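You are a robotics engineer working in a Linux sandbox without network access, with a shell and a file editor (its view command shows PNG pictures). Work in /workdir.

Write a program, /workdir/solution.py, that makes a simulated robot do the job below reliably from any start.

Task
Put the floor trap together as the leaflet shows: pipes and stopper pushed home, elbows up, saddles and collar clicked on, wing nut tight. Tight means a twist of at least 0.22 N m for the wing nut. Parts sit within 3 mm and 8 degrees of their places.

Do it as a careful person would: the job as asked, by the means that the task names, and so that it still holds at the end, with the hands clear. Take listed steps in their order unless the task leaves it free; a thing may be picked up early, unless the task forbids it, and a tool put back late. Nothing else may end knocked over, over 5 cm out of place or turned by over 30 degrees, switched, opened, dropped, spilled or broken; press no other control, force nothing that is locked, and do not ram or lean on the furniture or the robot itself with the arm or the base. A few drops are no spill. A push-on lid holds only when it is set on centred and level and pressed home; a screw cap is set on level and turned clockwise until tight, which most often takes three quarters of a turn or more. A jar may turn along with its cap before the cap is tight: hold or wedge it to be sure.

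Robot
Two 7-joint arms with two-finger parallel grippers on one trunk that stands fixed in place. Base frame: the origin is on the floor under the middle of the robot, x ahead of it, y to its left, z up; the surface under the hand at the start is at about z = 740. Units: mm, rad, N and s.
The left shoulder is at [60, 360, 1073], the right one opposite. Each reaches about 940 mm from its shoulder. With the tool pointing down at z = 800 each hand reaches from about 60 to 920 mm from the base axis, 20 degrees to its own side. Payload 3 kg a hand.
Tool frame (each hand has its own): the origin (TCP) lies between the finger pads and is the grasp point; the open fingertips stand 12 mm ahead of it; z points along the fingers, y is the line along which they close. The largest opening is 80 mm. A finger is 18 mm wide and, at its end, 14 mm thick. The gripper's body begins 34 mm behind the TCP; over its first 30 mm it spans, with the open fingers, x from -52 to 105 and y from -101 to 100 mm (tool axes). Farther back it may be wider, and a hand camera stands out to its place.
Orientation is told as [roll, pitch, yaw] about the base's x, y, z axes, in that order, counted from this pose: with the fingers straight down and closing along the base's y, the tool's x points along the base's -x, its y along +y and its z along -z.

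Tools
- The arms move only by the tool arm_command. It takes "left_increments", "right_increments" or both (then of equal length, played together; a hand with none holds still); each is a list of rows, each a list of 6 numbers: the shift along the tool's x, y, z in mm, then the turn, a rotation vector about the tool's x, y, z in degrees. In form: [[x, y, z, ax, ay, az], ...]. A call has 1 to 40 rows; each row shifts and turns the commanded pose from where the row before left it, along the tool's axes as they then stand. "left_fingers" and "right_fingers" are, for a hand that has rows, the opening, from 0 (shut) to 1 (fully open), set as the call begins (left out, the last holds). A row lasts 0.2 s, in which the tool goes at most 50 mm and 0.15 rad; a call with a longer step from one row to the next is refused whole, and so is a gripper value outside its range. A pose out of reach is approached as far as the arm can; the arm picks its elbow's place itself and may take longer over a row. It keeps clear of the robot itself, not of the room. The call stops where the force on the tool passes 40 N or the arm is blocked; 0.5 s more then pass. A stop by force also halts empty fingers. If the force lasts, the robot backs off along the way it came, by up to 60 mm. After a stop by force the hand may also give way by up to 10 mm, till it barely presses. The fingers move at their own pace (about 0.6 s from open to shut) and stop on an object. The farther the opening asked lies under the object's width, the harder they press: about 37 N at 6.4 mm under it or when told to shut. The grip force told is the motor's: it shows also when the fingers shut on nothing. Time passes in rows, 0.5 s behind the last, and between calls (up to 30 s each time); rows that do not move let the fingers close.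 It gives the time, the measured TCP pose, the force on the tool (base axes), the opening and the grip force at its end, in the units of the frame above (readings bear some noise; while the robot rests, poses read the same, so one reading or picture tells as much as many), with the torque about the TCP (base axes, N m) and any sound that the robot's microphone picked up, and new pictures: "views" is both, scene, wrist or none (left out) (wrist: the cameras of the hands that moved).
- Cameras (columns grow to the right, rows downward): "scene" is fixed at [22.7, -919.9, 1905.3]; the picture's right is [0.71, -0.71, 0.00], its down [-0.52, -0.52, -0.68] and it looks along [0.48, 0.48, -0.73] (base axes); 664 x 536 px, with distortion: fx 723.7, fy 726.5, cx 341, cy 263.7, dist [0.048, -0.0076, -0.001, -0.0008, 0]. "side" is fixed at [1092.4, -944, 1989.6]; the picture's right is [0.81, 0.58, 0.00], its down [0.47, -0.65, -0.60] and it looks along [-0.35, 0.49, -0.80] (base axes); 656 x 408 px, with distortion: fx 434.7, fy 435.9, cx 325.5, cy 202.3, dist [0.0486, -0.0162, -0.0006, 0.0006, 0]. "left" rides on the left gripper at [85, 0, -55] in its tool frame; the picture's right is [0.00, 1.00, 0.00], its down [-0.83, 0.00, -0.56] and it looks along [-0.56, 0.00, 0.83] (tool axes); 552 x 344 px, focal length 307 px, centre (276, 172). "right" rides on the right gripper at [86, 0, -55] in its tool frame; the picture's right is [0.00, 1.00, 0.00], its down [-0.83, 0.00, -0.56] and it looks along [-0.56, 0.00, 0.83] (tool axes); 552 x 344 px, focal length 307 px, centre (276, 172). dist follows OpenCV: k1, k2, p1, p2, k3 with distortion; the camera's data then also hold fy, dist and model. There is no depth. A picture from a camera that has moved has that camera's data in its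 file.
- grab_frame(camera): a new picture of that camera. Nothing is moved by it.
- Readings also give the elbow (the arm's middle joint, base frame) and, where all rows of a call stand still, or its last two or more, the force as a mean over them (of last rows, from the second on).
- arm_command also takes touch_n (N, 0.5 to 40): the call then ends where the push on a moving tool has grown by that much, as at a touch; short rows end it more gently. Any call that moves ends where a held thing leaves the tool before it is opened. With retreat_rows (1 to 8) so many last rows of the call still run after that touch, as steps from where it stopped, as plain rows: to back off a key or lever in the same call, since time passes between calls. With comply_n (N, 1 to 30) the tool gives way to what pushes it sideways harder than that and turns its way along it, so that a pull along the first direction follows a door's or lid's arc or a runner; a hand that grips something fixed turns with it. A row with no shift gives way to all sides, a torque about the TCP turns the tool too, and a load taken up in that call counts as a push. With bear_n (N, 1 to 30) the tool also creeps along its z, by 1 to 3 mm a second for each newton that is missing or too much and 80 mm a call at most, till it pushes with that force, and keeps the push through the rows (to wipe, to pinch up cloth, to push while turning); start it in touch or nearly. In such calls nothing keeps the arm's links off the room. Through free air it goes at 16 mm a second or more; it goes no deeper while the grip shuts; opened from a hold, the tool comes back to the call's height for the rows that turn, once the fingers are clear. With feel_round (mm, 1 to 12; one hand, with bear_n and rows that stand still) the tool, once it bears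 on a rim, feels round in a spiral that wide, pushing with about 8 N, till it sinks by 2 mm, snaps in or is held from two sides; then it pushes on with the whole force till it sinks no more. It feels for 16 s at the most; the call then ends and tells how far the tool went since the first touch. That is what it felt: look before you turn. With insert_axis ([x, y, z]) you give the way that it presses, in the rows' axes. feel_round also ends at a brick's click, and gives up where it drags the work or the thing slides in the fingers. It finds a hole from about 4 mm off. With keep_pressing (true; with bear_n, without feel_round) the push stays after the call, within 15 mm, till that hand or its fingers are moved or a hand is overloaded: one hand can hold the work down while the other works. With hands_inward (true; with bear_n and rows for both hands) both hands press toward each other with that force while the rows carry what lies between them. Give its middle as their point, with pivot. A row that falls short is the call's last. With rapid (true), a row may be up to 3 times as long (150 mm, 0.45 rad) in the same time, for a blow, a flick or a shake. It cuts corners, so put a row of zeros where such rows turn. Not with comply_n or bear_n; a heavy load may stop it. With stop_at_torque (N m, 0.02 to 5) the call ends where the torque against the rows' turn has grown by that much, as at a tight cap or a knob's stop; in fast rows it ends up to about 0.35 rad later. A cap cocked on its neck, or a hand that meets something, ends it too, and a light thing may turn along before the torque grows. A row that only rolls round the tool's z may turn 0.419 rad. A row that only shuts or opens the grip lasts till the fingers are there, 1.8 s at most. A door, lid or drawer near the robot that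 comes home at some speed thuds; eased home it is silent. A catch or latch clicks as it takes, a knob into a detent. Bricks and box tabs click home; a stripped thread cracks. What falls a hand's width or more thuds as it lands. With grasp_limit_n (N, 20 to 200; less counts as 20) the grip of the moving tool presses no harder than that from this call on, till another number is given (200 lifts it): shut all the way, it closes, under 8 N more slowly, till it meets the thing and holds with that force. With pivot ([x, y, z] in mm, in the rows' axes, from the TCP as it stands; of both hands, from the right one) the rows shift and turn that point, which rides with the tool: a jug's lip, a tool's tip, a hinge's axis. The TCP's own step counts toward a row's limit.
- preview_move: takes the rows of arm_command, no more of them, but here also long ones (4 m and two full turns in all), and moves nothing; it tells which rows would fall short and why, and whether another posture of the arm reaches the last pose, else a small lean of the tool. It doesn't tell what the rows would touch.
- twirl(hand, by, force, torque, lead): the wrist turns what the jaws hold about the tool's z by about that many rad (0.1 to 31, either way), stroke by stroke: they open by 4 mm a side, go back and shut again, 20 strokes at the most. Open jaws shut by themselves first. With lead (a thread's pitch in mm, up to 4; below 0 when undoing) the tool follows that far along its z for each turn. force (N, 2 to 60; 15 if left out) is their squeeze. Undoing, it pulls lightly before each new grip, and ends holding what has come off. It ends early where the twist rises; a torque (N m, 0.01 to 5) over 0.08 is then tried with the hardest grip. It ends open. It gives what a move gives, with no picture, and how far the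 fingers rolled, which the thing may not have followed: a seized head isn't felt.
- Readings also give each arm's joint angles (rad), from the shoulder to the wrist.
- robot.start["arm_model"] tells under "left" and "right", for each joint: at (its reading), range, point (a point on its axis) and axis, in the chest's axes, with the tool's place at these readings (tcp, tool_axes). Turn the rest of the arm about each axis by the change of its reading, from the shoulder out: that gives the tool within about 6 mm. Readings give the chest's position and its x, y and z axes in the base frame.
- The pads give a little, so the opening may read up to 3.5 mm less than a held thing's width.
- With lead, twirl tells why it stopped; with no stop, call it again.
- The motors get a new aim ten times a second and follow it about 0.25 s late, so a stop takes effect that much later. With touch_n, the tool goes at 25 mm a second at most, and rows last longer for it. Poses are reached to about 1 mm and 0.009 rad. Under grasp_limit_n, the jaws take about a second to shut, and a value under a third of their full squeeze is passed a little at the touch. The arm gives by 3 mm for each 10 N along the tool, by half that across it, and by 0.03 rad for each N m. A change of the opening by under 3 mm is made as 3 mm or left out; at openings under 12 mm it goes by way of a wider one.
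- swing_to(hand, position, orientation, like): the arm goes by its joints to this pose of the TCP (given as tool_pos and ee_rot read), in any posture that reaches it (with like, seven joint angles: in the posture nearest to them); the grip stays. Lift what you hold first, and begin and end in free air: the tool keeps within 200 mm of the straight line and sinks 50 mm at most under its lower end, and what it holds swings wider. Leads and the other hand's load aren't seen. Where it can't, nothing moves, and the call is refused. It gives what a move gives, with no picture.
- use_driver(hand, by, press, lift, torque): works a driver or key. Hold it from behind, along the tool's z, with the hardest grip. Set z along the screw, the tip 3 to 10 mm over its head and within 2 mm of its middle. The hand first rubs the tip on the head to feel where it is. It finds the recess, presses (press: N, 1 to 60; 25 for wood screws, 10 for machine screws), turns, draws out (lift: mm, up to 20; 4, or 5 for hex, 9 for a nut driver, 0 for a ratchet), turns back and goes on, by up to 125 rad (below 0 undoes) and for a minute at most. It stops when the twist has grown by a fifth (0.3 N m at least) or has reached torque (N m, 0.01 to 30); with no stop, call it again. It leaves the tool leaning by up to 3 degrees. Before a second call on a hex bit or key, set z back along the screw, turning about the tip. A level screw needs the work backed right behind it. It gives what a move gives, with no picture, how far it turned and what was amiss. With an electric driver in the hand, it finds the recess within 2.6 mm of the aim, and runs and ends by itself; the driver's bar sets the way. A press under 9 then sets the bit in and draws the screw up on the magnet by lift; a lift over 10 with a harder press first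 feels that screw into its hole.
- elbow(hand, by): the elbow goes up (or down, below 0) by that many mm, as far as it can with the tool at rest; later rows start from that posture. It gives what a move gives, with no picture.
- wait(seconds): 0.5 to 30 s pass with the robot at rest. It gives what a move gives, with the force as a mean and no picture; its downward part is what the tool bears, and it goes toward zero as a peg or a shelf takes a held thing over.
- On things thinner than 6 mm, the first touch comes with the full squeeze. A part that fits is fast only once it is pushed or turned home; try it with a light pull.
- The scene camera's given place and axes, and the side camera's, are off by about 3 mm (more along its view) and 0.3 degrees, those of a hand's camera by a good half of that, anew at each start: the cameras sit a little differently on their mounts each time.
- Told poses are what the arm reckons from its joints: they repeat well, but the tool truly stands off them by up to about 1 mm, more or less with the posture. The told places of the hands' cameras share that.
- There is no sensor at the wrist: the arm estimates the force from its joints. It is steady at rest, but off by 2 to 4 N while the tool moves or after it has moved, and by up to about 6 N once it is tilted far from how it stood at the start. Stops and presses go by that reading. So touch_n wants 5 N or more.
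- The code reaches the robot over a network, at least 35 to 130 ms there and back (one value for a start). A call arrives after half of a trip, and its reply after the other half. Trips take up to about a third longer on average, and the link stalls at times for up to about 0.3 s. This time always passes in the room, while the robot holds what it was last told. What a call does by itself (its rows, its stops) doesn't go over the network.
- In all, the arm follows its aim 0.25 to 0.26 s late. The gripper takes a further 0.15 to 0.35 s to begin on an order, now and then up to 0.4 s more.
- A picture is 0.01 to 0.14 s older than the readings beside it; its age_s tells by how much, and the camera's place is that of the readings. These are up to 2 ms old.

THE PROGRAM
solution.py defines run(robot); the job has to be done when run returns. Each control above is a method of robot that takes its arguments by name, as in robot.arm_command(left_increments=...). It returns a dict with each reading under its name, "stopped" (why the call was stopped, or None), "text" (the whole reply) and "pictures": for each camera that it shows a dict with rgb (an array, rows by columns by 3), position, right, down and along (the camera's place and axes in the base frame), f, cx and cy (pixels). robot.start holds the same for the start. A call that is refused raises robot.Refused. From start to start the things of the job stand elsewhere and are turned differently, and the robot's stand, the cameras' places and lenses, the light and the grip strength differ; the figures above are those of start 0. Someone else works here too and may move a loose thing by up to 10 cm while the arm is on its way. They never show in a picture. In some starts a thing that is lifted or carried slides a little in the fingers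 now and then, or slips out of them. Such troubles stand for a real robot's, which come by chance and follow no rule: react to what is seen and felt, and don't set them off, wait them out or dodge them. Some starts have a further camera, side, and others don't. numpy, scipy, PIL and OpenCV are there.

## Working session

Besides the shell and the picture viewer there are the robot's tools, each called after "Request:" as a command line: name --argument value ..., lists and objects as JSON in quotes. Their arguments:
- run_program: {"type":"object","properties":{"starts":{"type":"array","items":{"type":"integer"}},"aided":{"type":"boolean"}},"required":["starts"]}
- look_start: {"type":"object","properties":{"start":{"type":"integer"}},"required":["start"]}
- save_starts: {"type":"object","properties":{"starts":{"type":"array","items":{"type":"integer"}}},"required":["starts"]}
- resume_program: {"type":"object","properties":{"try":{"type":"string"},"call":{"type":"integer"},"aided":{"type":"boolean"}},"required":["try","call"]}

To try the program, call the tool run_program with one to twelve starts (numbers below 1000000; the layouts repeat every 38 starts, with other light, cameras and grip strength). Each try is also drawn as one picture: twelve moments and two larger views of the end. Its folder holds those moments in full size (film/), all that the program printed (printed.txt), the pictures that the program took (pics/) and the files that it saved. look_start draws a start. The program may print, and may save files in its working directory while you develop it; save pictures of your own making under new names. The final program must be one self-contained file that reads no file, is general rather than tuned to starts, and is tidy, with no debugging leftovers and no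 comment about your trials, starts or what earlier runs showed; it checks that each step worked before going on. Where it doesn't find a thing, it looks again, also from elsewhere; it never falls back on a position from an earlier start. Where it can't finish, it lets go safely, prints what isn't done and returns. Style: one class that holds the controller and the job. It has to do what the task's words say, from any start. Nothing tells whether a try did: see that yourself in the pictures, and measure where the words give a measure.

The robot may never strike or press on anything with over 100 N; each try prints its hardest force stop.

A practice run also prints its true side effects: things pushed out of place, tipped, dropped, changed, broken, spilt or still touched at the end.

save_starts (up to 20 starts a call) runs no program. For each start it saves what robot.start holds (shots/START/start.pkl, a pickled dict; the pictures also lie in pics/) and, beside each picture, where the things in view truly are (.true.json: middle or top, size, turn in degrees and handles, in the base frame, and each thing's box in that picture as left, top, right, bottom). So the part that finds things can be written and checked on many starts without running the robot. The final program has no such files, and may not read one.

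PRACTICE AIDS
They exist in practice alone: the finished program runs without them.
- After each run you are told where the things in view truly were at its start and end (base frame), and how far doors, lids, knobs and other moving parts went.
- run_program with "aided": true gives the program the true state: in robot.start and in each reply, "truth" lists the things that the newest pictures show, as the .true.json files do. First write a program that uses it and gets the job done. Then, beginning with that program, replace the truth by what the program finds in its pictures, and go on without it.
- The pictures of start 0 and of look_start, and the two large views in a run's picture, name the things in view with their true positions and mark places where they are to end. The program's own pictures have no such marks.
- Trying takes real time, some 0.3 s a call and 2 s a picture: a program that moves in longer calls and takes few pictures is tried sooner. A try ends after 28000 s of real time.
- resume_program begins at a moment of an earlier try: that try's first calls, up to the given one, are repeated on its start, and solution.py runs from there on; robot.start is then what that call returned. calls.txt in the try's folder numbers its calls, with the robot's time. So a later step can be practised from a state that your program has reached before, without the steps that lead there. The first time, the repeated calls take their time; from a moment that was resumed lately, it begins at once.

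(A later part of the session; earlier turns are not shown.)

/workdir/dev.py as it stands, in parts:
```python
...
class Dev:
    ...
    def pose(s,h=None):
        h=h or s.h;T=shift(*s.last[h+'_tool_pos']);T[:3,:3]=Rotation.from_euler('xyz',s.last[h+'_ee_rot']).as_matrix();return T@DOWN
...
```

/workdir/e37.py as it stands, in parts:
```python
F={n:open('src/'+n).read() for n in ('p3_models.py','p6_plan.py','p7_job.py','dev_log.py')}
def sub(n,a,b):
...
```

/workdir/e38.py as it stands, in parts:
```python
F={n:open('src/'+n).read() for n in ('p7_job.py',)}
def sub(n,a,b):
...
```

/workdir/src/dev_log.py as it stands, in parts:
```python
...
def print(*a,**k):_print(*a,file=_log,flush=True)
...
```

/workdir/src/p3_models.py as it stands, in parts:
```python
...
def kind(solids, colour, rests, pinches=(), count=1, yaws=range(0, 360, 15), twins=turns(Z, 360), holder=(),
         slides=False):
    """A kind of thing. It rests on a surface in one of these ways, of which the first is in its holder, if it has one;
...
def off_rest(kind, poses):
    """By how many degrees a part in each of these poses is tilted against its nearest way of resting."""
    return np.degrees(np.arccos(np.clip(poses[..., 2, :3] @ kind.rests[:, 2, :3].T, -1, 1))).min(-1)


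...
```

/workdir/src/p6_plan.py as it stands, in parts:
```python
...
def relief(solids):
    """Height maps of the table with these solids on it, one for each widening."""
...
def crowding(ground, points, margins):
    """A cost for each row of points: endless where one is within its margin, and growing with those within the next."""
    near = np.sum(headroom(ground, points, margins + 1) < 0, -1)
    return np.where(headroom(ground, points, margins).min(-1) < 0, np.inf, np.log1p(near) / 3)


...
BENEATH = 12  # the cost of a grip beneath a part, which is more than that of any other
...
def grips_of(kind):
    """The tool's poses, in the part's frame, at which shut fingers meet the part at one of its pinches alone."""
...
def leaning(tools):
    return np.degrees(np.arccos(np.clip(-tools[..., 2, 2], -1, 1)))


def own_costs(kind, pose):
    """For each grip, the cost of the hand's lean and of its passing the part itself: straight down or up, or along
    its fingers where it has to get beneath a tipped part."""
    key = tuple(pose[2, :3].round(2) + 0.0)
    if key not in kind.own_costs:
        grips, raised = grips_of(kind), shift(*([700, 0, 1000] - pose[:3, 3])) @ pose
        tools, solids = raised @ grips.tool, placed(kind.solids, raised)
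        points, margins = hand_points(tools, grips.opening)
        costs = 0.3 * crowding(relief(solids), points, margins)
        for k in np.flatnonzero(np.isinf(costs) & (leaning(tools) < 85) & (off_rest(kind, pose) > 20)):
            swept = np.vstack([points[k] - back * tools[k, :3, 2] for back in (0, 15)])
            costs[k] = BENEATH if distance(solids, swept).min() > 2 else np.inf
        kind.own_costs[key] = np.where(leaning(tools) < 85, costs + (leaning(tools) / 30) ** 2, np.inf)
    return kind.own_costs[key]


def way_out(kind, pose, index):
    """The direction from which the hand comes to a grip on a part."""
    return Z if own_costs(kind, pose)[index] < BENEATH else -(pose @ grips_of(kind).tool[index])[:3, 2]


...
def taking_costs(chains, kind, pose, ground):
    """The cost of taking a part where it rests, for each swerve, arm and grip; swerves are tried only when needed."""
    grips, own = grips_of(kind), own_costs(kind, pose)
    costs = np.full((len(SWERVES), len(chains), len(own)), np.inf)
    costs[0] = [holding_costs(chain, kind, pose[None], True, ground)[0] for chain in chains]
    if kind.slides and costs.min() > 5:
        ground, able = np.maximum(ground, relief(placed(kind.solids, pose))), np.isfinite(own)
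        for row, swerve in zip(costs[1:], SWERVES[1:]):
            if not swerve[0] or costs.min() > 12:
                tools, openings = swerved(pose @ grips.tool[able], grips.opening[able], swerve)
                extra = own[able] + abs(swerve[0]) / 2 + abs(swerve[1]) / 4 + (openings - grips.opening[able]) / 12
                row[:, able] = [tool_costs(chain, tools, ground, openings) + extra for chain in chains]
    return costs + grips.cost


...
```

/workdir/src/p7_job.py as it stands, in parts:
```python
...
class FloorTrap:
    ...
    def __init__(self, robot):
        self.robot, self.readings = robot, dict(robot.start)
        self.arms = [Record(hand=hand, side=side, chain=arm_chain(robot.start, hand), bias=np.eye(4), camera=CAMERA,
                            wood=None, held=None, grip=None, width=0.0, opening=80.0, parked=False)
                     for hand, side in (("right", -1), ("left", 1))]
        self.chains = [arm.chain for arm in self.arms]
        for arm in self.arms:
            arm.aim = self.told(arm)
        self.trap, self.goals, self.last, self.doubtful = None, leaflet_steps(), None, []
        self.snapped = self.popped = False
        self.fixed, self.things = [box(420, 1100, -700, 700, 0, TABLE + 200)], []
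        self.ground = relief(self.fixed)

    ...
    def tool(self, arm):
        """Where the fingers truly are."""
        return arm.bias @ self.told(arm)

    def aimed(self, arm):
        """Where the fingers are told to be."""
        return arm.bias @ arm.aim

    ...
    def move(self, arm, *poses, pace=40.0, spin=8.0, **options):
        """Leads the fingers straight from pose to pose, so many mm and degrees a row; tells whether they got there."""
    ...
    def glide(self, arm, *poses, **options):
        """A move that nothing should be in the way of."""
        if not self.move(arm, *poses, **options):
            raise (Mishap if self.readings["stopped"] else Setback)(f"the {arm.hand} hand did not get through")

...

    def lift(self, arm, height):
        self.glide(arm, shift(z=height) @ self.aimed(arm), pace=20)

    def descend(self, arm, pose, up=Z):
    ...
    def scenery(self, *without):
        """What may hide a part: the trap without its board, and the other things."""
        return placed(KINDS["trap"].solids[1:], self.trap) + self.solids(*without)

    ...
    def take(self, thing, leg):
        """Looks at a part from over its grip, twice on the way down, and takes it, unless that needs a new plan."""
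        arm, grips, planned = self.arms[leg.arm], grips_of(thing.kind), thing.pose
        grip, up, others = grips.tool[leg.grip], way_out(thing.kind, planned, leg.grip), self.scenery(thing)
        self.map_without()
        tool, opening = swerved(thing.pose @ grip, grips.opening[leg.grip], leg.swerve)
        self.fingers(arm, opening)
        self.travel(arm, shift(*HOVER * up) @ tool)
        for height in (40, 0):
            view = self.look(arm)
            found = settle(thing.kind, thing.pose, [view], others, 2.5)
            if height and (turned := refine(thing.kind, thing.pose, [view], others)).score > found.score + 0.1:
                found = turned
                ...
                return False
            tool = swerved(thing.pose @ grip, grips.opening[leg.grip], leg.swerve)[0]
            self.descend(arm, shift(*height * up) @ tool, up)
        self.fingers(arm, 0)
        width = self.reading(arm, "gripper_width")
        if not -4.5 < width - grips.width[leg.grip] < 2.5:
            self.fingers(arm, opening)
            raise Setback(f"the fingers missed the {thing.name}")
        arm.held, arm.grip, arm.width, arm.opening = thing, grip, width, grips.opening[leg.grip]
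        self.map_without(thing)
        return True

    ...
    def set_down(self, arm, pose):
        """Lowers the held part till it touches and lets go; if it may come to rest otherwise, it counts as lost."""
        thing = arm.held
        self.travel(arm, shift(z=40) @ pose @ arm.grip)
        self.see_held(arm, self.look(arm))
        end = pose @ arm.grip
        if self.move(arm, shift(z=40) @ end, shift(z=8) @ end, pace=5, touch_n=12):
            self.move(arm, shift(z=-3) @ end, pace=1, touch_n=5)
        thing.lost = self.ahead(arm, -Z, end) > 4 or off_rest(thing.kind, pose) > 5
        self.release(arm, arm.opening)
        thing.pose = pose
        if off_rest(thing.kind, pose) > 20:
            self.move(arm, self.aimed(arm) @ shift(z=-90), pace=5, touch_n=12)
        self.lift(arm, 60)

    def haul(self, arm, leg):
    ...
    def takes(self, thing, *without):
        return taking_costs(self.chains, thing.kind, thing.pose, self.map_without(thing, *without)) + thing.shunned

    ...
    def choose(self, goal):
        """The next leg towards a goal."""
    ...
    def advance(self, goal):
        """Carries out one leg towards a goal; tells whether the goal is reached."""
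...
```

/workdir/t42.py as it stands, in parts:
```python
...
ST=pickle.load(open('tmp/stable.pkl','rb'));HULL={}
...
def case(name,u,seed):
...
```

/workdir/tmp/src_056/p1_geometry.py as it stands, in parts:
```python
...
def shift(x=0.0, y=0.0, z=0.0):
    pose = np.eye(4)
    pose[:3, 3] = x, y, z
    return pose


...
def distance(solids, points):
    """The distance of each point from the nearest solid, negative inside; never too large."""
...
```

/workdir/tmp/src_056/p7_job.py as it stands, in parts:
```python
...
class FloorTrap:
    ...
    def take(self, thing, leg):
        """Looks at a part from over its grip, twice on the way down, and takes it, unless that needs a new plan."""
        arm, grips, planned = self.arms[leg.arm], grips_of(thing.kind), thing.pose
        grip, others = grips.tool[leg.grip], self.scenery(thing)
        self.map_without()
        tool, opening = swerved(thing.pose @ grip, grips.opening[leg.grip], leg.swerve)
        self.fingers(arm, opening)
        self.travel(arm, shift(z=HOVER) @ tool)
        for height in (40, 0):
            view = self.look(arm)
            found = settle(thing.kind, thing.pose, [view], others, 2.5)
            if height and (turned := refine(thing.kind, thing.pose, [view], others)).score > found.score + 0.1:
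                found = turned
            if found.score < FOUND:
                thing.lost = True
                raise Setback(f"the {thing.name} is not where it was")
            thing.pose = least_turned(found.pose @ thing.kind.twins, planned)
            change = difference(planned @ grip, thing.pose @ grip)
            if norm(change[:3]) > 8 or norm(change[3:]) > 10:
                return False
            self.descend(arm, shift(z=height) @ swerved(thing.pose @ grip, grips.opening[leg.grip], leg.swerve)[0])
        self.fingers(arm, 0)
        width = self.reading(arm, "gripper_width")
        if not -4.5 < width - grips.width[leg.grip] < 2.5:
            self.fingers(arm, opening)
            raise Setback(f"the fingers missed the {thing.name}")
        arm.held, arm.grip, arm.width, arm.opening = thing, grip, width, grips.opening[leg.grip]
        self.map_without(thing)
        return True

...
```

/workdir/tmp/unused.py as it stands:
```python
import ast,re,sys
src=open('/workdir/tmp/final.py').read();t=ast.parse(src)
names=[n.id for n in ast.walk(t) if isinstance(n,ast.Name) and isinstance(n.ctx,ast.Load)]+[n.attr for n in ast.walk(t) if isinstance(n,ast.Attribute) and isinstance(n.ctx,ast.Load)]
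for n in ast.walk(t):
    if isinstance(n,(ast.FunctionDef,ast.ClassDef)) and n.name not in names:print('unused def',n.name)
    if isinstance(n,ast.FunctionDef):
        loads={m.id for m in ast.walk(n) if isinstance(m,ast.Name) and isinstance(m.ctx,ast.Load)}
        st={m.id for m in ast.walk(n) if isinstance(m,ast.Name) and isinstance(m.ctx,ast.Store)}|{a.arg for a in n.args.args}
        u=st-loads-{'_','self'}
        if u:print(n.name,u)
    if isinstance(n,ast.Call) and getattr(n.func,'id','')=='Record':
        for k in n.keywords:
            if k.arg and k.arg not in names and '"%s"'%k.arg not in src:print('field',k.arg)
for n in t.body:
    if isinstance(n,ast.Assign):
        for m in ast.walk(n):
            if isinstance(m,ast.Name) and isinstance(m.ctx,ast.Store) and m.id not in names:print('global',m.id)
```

```bash
cd /workdir && kill -- -$(cat /tmp/bash_jobs.1000/121c03e0ff03/pid) 2>/dev/null; cat > e39.py <<'EOF'
F={n:open('src/'+n).read() for n in ('p6_plan.py','p7_job.py','dev_log.py')}
def sub(n,a,b):
    assert F[n].count(a)==1,(a,F[n].count(a)); F[n]=F[n].replace(a,b)
sub('p6_plan.py','''passing the part itself: straight down or up, or along
    its fingers where it has to get beneath a tipped part."""''','''passing the part itself: straight down or up or, if
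    no grip allows that, along its fingers and beneath the part."""''')
sub('p6_plan.py','''        costs = 0.3 * crowding(relief(solids), points, margins)
        for k in np.flatnonzero(np.isinf(costs) & (leaning(tools) < 85) & (off_rest(kind, pose) > 20)):
            swept = np.vstack([points[k] - back * tools[k, :3, 2] for back in (0, 15)])
            costs[k] = BENEATH if distance(solids, swept).min() > 2 else np.inf
        kind.own_costs[key] = np.where(leaning(tools) < 85, costs + (leaning(tools) / 30) ** 2, np.inf)
''','''        leans = np.where(leaning(tools) < 85, (leaning(tools) / 30) ** 2, np.inf)
        costs = leans + 0.3 * crowding(relief(solids), points, margins)
        for k in np.flatnonzero(np.isfinite(leans) & np.isinf(costs).all()):
            swept = np.vstack([points[k] - back * tools[k, :3, 2] for back in (0, 15)])
            costs[k] = leans[k] + BENEATH if distance(solids, swept).min() > 2 else np.inf
        kind.own_costs[key] = costs
''')
sub('p7_job.py','''        if off_rest(thing.kind, pose) > 20:
            self.move(arm, self.aimed(arm) @ shift(z=-90), pace=5, touch_n=12)
        self.lift(arm, 60)
''','''        self.lift(arm, 60, way_out(thing.kind, pose, arm.choice))
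''')
sub('p7_job.py','''    def lift(self, arm, height):
        self.glide(arm, shift(z=height) @ self.aimed(arm), pace=20)
''','''    def lift(self, arm, height, up=Z):
        self.glide(arm, shift(*height * up) @ self.aimed(arm), pace=20)
''')
sub('p7_job.py','''        arm.held, arm.grip, arm.width, arm.opening = thing, grip, width, grips.opening[leg.grip]
''','''        arm.held, arm.choice, arm.grip, arm.width, arm.opening = thing, leg.grip, grip, width, grips.opening[leg.grip]
''')
sub('p7_job.py','wood=None, held=None, grip=None,','wood=None, held=None, choice=None, grip=None,')
for n in F: open('src/'+n,'w').write(F[n])
EOF
python3 e39.py; export OMP_NUM_THREADS=1; f(){ sed 's/_start[0-9]*.state_[0-9]*.pkl//; s/start[0-9]*.state_[0-9]*.pkl//; s/h[0-9]*\.[0-9]//g' | cut -c1-150; }; (timeout 500 python3 t42.py collar 3 [0,2] v | f > tmp/n1.txt & timeout 500 python3 t42.py nut 2 [0] v | f > tmp/n2.txt; wait); cat tmp/n1.txt tmp/n2.txt
```

```text
    0  @[ 177 -322] col:r33(9>62)b[t180] col:l32(49>49)b[t90] col:r18(50>40)B
    1  @[ 155 -433] col:r33(19>79)b[t90] col:r18(52>40)B
    2  @[ 129 -411] col:r32(29>69)b[t90] col:r18(52>40)B
collar [-0. -0. -1.] 3/3 t102
    0  @[ 184 -305] col:r18(50>40)B
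    1  @[ 174 -430] col:r18(50>40)B
    2  @[ 148 -411] col:r18(50>40)B
collar [-0.15  0.99 -0.  ] 3/3 t14
    0  @[ -67 -283] nut:r23(1>1) nut:r20(1>52)[t90] nut:l16(6>36)[t90] nut:l16(6>36)[t90] nut:l16(6>36)[t90] nut:l16(6>36)[t90] nut:l16(6>36)[t90] nut
    1  @[-101 -155] nut:r20(1>52)[t90] nut:l16(6>36)[t90] nut:l16(6>36)[t90] nut:l16(6>36)[t90] nut:l16(6>36)[t90] nut:l16(6>36)[t90] nut:l16(6>36)[t9
nut [ 0.   -0.78 -0.63] 0/2 t49
```

```bash
cd /workdir && export OMP_NUM_THREADS=1; cat tmp/f_nut.txt | cut -c1-170 | head -20; grep -l "DROP ('nut" runs/*/log.txt | while read f; do echo $f; grep -E "DROP|seek nut|TAKE nut|tight|Stopping" $f | cut -c1-130; done | head -70; cat > t69.py <<'EOF'
from t42 import *
u=ST['nut'][0][0];m=case('nut',u,1);k=m.th.kind
for _ in range(3):
    leg=m.choose(m.goals[0]);g=grips_of(k)
    print('up',m.th.pose[2,:3].round(2),'-> up',leg.end[2,:3].round(2),'off %.0f'%off_rest(k,leg.end),'cost %.1f w%.0f'%(leg.cost,g.width[leg.grip]),'y',g.tool[leg.grip][:3,1].round(2),'z',g.tool[leg.grip][:3,2].round(2),leg.swerve)
    T=m.takes(m.th).min((0,1));ok=np.flatnonzero(np.isfinite(T));print('   takes',len(ok),{(int(g.width[i]),*g.tool[i][:3,1].round(2).tolist()) for i in ok})
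    m.advance(m.goals[0])
EOF
python3 t69.py
```

```text
    0 start34/state_710.pkl @[ -60 -314] nut:r23(1>1) nut:r20(1>52)[t90] nut:r17(6>63)[t0] nut:r1(0>0)
    1 start16/state_761.pkl @[ -56 -141] IMPASSE
    2 start34/state_710.pkl @[ -93 -374] nut:r20(1>52)[t90] nut:r17(6>63)[t0] nut:r1(0>0)
    3 start30/state_789.pkl @[-132 -155] nut:r21(3>47)s0,0,-1.0[t90] nut:r28(6>63)[t0] nut:l1(0>0)
nut [ 0.   -0.78 -0.63] 3/4 t39
    0 start34/state_188.pkl @[162 244] sto:l16(29>59) sto:l3(19>19)
    1 start16/state_237.pkl @[ 25 152] sto:l15(49>40) sto:l3(19>19)
    2 start34/state_188.pkl @[133 203] IMPASSE
    3 start30/state_235.pkl @[ 84 484] sto:l15(49>40) sto:r2(19>19)
stopper [-1. -0. -0.] 3/4 t10
runs/033_start10/log.txt
#569 t1065 DROP ('bung', 75, 0, 15)
#673 t1276 DROP ('collar', 15, 0, 60)
#746 t1418 DROP ('lid', 0, 20, 60)
#795 t1515 TAKE nut r [ 643. -312.  750.] cost 0.1 w18 lean 0>0 sw [0. 0. 0.] home
#805 t1534 DROP ('nut', 70, 0, 15)
#823 t1570 seek nut [ 648. -337.  749.] tilt 0
#823 t1570 TAKE nut r [ 648. -337.  749.] cost 1.3 w18 lean 0>0 sw [0. 0. 0.] home
   tight True
runs/047_start132/log.txt
#561 t1034 DROP ('bung', 'seat', (0, 0), 60)
#663 t1272 DROP ('collar', 'seat', (0, 0), 60)
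#768 t1506 DROP ('lid', 'seat', (0, 0), 60)
#846 t1688 TAKE nut r [ 468. -362.  750.] cost 0.1 w18 lean 0>0 sw [0. 0. 0.] home
#859 t1719 DROP ('nut', 'seat', (0, 0), 60)
#905 t1849 seek nut [645. -80. 922.] tilt 1
#905 t1849 TAKE nut r [645. -80. 922.] cost 0.1 w18 lean 1>0 sw [0. 0. 0.] home
   tight True
up [ 0.   -0.78 -0.63] -> up [ 0.   -0.98  0.22] off 77 cost 20.0 w43 y [ 1. -0.  0.] z [0.   0.77 0.64] [0. 0. 0.]
   takes 1 {(43, 1.0, -0.0, 0.0)}
up [-0.11 -0.99 -0.  ] -> up [-0.09 -0.8   0.59] off 54 cost 15.9 w43 y [-1.  0.  0.] z [0. 1. 0.] [0. 0. 0.]
   takes 1 {(43, -1.0, 0.0, 0.0)}
up [-0.11 -0.99 -0.  ] -> up [-0.09 -0.8   0.59] off 54 cost 16.0 w43 y [-1.  0.  0.] z [0. 1. 0.] [0. 0. 0.]
   takes 1 {(43, -1.0, 0.0, 0.0)}
```

```bash
cd /workdir && cat > e40.py <<'EOF'
F={n:open('src/'+n).read() for n in ('p6_plan.py',)}
def sub(n,a,b):
    assert F[n].count(a)==1,(a,F[n].count(a)); F[n]=F[n].replace(a,b)
sub('p6_plan.py','''    if kind.slides and costs.min() > 5:
''','''    fallen = off_rest(kind, pose) > 20
    if kind.slides and (fallen or costs.min() > 5):
''')
sub('p6_plan.py','if not swerve[0] or costs.min() > 12:','if fallen or not swerve[0] or costs.min() > 12:')
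for n in F: open('src/'+n,'w').write(F[n])
EOF
python3 e40.py; export OMP_NUM_THREADS=1; f(){ sed -u 's/_start[0-9]*.state_[0-9]*.pkl//; s/start[0-9]*.state_[0-9]*.pkl//; s/h[0-9]*\.[0-9]//g' | cut -c1-150; }; (timeout 540 python3 -u t42.py nut 3 [0,5,6] v > tmp/n1.txt & (timeout 270 python3 -u t42.py bung 3 [0,3] v; timeout 270 python3 -u t42.py saddle 3 [1,3] v) > tmp/n2.txt; wait); cat tmp/n1.txt tmp/n2.txt | f
```

```text
    0  @[ -67 -283] nut:r23(1>52)s0,12,0.0[t90] nut:r21(6>63)s0,12,-0.5[t0] nut:r1(0>0)
    1  @[-101 -155] nut:r20(1>52)[t90] nut:r21(6>63)s0,12,-0.5[t0] nut:r1(0>0)
    2  @[-109 -366] nut:r20(1>52)[t90] nut:r21(6>63)s0,12,-0.5[t0] nut:r1(0>0)
nut [ 0.   -0.78 -0.63] 3/3 t83
    0  @[ -59 -267] nut:r24(30>59)s8,0,0.0 nut:r0(0>0)
    1  @[-104 -172] nut:l19(6>63)s0,0,1.0[t0] nut:r2(0>0)
    2  @[ -92 -367] nut:r17(25>51)s8,0,0.0[t0] nut:r1(0>0)
nut [-0.11  0.99 -0.  ] 3/3 t23
    0  @[ -63 -276] IMPASSE
    0  @[ 68 267] bun:r1(0>0)
    1  @[-137    2] bun:r16(35>64)s0,6,-0.5[t0] bun:r1(4>4)
    2  @[ 71 267] bun:r1(0>0)
bung [-0.    0.66 -0.75] 3/3 t26
    0  @[ 63 258] bun:r1(0>0)
    1  @[-138   13] bun:l23(9>62)s-8,0,0.0[t139] bun:r15(28>68)s0,0,1.0[t0] bun:r1(0>0)
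    2  @[ 67 277] bun:r1(0>0)
bung [ 0.  0. -1.] 3/3 t79
    0  @[ -65 -128] sad:r12(26>64) sad:r1(10>10)
    1  @[-139 -356] sad:r12(26>64) sad:r1(10>10)
    2  @[-87 135] sad:l32(65>37)s-15,0,0.7B[t1] sad:l22(3>3) sad:l18(26>64) sad:l1(10>10)
saddle [-0.  -0.8 -0.6] 3/3 t23
    0  @[ -76 -165] sad:r12(26>64) sad:r1(10>10)
    1  @[-116 -356] sad:r17(5>5) sad:r14(26>64) sad:r1(10>10)
    2  @[-78 114] sad:l8(19>55)[t1] sad:l16(21>69) sad:l1(10>10)
saddle [-0. -0. -1.] 3/3 t26
```

```bash
cd /workdir && pgrep -af t42.py; cat > e41.py <<'EOF'
F={n:open('src/'+n).read() for n in ('p7_job.py',)}
def sub(n,a,b):
    assert F[n].count(a)==1,(a,F[n].count(a)); F[n]=F[n].replace(a,b)
sub('p7_job.py','''        grip, up, others = grips.tool[leg.grip], way_out(thing.kind, planned, leg.grip), self.scenery(thing)
''','''        grip, others = grips.tool[leg.grip], self.scenery(thing)
        up = Z if leg.swerve.any() else way_out(thing.kind, planned, leg.grip)
''')
for n in F: open('src/'+n,'w').write(F[n])
EOF
python3 e41.py; diff -r tmp/src_056 src | grep -v '^diff' | cut -c1-140 | head -120; awk 'length>120 {print FILENAME": "FNR}' src/p*.py; DROP="[('collar','flip')]" ./build.sh 057_start148 633 && tail -4 solution.py
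```

```text
71c71
<     def descend(s,arm,pose):
---
>     def descend(s,arm,pose,*a):
74c74
<         return super().descend(arm,pose)
---
>         return super().descend(arm,pose,*a)
88a89,94
>         if DROP and DROP[0]==(goal.name,'flip'):
>             [s.seek(t) for t in s.things if t.lost and t.loose]
>             DROP.pop(0);th=s.loose(s.trap[:3,3],goal.name)[0];k=th.kind;L,R=k.lies,k.rests;k.lies=k.rests=np.array([lie(k,-Z)])
>             leg=righting(s.chains,th,s.takes(th),s.trap,s.ground);k.lies,k.rests=L,R;s.say('DROP flip',leaning(leg.end@DOWN))
>             if s.take(th,leg):s.withdraw(s.arms[leg.arm],goal);s.tagged('flip',s.set_down,s.arms[leg.arm],leg.end)
>             return False
90c90,91
<         [pinch(turn(Z, a) @ shift(0, 54, z), 9.6, (z - 31) / 10) for a in range(0, 360, 20) for z in (31, 35)],
---
>         [pinch(turn(Z, a) @ shift(0, 54, z), 9.6, cost) for a in range(0, 360, 20)
>          for z, cost in ((31, 0), (35, 0.4), (7, 5))],
87a88
> BENEATH = 12  # the cost of a grip beneath a part, which is more than that of any other
116c117,118
<     """For each grip, the cost of the hand's lean and of its passing the part itself, straight down or up."""
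---
>     """For each grip, the cost of the hand's lean and of its passing the part itself: straight down or up or, if
>     no grip allows that, along its fingers and beneath the part."""
120,122c122,129
<         tools = raised @ grips.tool
<         costs = crowding(relief(placed(kind.solids, raised)), *hand_points(tools, grips.opening))
<         kind.own_costs[key] = np.where(leaning(tools) < 85, 0.3 * costs + (leaning(tools) / 30) ** 2, np.inf)
---
>         tools, solids = raised @ grips.tool, placed(kind.solids, raised)
>         points, margins = hand_points(tools, grips.opening)
>         leans = np.where(leaning(tools) < 85, (leaning(tools) / 30) ** 2, np.inf)
>         costs = leans + 0.3 * crowding(relief(solids), points, margins)
>         for k in np.flatnonzero(np.isfinite(leans) & np.isinf(costs).all()):
>             swept = np.vstack([points[k] - back * tools[k, :3, 2] for back in (0, 15)])
>             costs[k] = leans[k] + BENEATH if distance(solids, swept).min() > 2 else np.inf
>         kind.own_costs[key] = costs
125a133,137
> def way_out(kind, pose, index):
>     """The direction from which the hand comes to a grip on a part."""
>     return Z if own_costs(kind, pose)[index] < BENEATH else -(pose @ grips_of(kind).tool[index])[:3, 2]
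> 
> 
172c184,185
<     if kind.slides and costs.min() > 5:
---
>     fallen = off_rest(kind, pose) > 20
>     if kind.slides and (fallen or costs.min() > 5):
175c188
<             if not swerve[0] or costs.min() > 12:
---
>             if fallen or not swerve[0] or costs.min() > 12:
283c296,297
<         ups = [apply(turn(unit(np.cross(up, aim)), share * angle(up, aim)), up) for aim in kind.lies[:, 2, :3]]
---
>         ups = [apply(turn(unit(np.cross(up, aim) + 1e-6 * Y), share * angle(up, aim)), up)
>                for aim in kind.lies[:, 2, :3]]
31c31
<                             wood=None, held=None, grip=None, width=0.0, opening=80.0, parked=False)
---
>                             wood=None, held=None, choice=None, grip=None, width=0.0, opening=80.0, parked=False)
100,101c100,101
<     def lift(self, arm, height):
<         self.glide(arm, shift(z=height) @ self.aimed(arm), pace=20)
---
>     def lift(self, arm, height, up=Z):
>         self.glide(arm, shift(*height * up) @ self.aimed(arm), pace=20)
103c103
<     def descend(self, arm, pose):
---
>     def descend(self, arm, pose, up=Z):
105c105,106
<         self.glide(arm, shift(z=max(0, self.aimed(arm)[2, 3] - pose[2, 3])) @ pose, pose, pace=5, touch_n=12)
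---
>         height = max(0, (self.aimed(arm) - pose)[:3, 3] @ up)
>         self.glide(arm, shift(*height * up) @ pose, pose, pace=5, touch_n=12)
330a332
>         up = Z if leg.swerve.any() else way_out(thing.kind, planned, leg.grip)
334c336
<         self.travel(arm, shift(z=HOVER) @ tool)
---
>         self.travel(arm, shift(*HOVER * up) @ tool)
347c349,350
<             self.descend(arm, shift(z=height) @ swerved(thing.pose @ grip, grips.opening[leg.grip], leg.swerve)[0])
---
>             tool = swerved(thing.pose @ grip, grips.opening[leg.grip], leg.swerve)[0]
>             self.descend(arm, shift(*height * up) @ tool, up)
353c356
<         arm.held, arm.grip, arm.width, arm.opening = thing, grip, width, grips.opening[leg.grip]
---
>         arm.held, arm.choice, arm.grip, arm.width, arm.opening = thing, leg.grip, grip, width, grips.opening[leg.grip]
398c401
<         self.lift(arm, 60)
---
>         self.lift(arm, 60, way_out(thing.kind, pose, arm.choice))
RESUME=('057_start148',633)
POP=0
STOP=''
DROP=[('collar','flip')]
```

Request:
resume_program --try "057_start148" --call 633

```text
start 148: the program ran to its end; ended at 1712 s after 260 calls; force stops 0; side effects: none; picture: runs/060_start148/film.png
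truly, at the start (base frame, mm): test bung middle [669.0, 236.0, 756.0], turned 14.0 degrees; test bung middle [816.0, 92.0, 756.0], turned -165.0 degrees; test bung middle [536.0, 210.0, 756.0], turned 15.0 degrees; siphon baffle middle [731.0, -305.0, 787.0], turned -90.0 degrees; sealing lid middle [611.0, -538.0, 752.0], turned -93.0 degrees; inlet branch middle [510.0, 371.0, 777.0], turned 160.0 degrees; pipe saddle middle [706.0, -423.0, 748.0], turned 158.0 degrees; inlet branch middle [608.0, 369.0, 777.0], turned -176.0 degrees; pipe saddle middle [603.0, -328.0, 748.0], turned -168.0 degrees; inlet branch middle [683.0, 348.0, 777.0], turned 177.0 degrees; pipe saddle middle [811.0, -54.0, 748.0], turned -156.0 degrees; blanking stopper middle [786.0, 191.0, 763.0], turned -154.0 degrees; outlet pipe middle [768.0, 345.0, 772.0], turned -180.0 degrees; riser collar middle [847.0, -403.0, 759.0], turned -61.0 degrees; wing nut middle [549.0, -427.0, 750.0], turned -168.0 degrees
truly, at the end (base frame, mm): test bung middle [696.0, -181.0, 831.0], turned -90.0 degrees; test bung middle [518.0, -121.0, 832.0], turned -90.0 degrees; siphon baffle middle [669.0, -30.0, 830.0], turned 90.0 degrees; sealing lid middle [646.0, -30.0, 892.0], turned -66.0 degrees; inlet branch middle [548.0, -100.0, 791.0], turned -54.0 degrees; pipe saddle middle [677.0, -128.0, 784.0], turned -72.0 degrees; inlet branch middle [684.0, -146.0, 790.0], turned 19.0 degrees; pipe saddle middle [562.0, -91.0, 784.0], turned -144.0 degrees; outlet pipe middle [754.0, -30.0, 814.0], turned 90.0 degrees; riser collar middle [645.0, -30.0, 868.0], turned -110.0 degrees; wing nut middle [645.0, -30.0, 915.0], turned -11.0 degrees
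```

```bash
cd /workdir; grep -E "TAKE|seek|Trying|Stopping|together|tight|snap" runs/060_start148/log.txt | cut -c1-130; cp -r src tmp/src_061; cat src/p[1-7]*.py > solution.py && cp solution.py tmp/final.py && python3 -c "import ast;ast.parse(open('solution.py').read())" && python3 tmp/unused.py; wc -l solution.py; grep -nE "open\(|pickle|environ|RESUME|DEV|truth" solution.py; tail -3 solution.py
```

```text
#651 t1201 seek collar [581. 335. 798.] tilt 90
#651 t1201 TAKE collar l [581. 335. 798.] cost 22.5 w10 lean 41>37 sw [0. 0. 0.] [536. 460. 791.]
#684 t1282 seek collar [540. 459. 758.] tilt 179
#684 t1282 TAKE collar l [540. 459. 758.] cost 31.2 w10 lean 49>49 sw [0. 0. 0.] [557. 467. 798.]
#718 t1381 seek collar [489. 524. 799.] tilt 90
#718 t1381 TAKE collar l [489. 524. 799.] cost 19.8 w10 lean 60>40 sw [0. 0. 0.] home
   #758 arm_command l [655.3 -39.  899.2] F[-4  4 18] T-0.02 w79.5  heard: snap
#760 t1462 TAKE lid r [ 612. -538.  752.] cost 0.7 w32 lean 0>0 sw [0. 0. 0.] home
#793 t1520 TAKE nut r [ 550. -426.  750.] cost 0.1 w18 lean 0>0 sw [0. 0. 0.] home
   tight True
The floor trap is put together.
unused def run
unused def __init__
1892 solution.py

def run(robot):
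    FloorTrap(robot).assemble()
```

```bash
cd /workdir && ls && cmp solution.py tmp/final.py && wc -l solution.py && cat src/p[1-7]*.py | cmp - solution.py && echo same; ls runs | tail -20
```

```text
ba.py
base.py
build.sh
crop.py
dev.py
e1.py
e10.py
e11.py
e12.py
e13.py
e14.py
e15.py
e16.py
e17.py
e2.py
e20.py
e21.py
e22.py
e23.py
e24.py
e25.py
e26.py
e27.py
e28.py
e29.py
e3.py
e30.py
e31.py
e32.py
e33.py
e34.py
e35.py
e36.py
e37.py
e38.py
e39.py
e4.py
e40.py
e41.py
e5.py
e6.py
e7.py
e8.py
e9.py
ev.sh
exp.py
geo.py
kin.py
lab.py
last.sh
m_grip.py
m_parts.py
m_trap.py
m_trap2.py
m_trap3.py
m_x.py
meas.py
mon.sh
pics
runs
sheet.py
shots
solution.py
src
stable.py
start0
sub.py
t1.py
t10.py
t11.py
t12.py
t13.py
t14.py
t15.py
t16.py
t17.py
t18.py
t19.py
t2.py
t20.py
t21.py
t22.py
t23.py
t24.py
t25.py
t26.py
t27.py
t28.py
t29.py
t3.py
t30.py
t31.py
t32.py
t33.py
t34.py
t35.py
t36.py
t37.py
t38.py
t39.py
t4.py
t40.py
t41.py
t42.py
t43.py
t44.py
t5.py
t50.py
t51.py
t52.py
t53.py
t54.py
t55.py
t56.py
t57.py
t58.py
t59.py
t6.py
t60.py
t61.py
t62.py
t63.py
t64.py
t65.py
t66.py
t67.py
t68.py
t69.py
t7.py
t8.py
t9.py
tmp
truth.py
1892 solution.py
same
053_start143
054_start143
055_start143
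056_start148
056_start149
056_start150
056_start151
056_start152
056_start153
056_start154
056_start155
056_start156
056_start157
056_start158
056_start159
057_start148
058_start148
059_start148
060_start148
fake143
```

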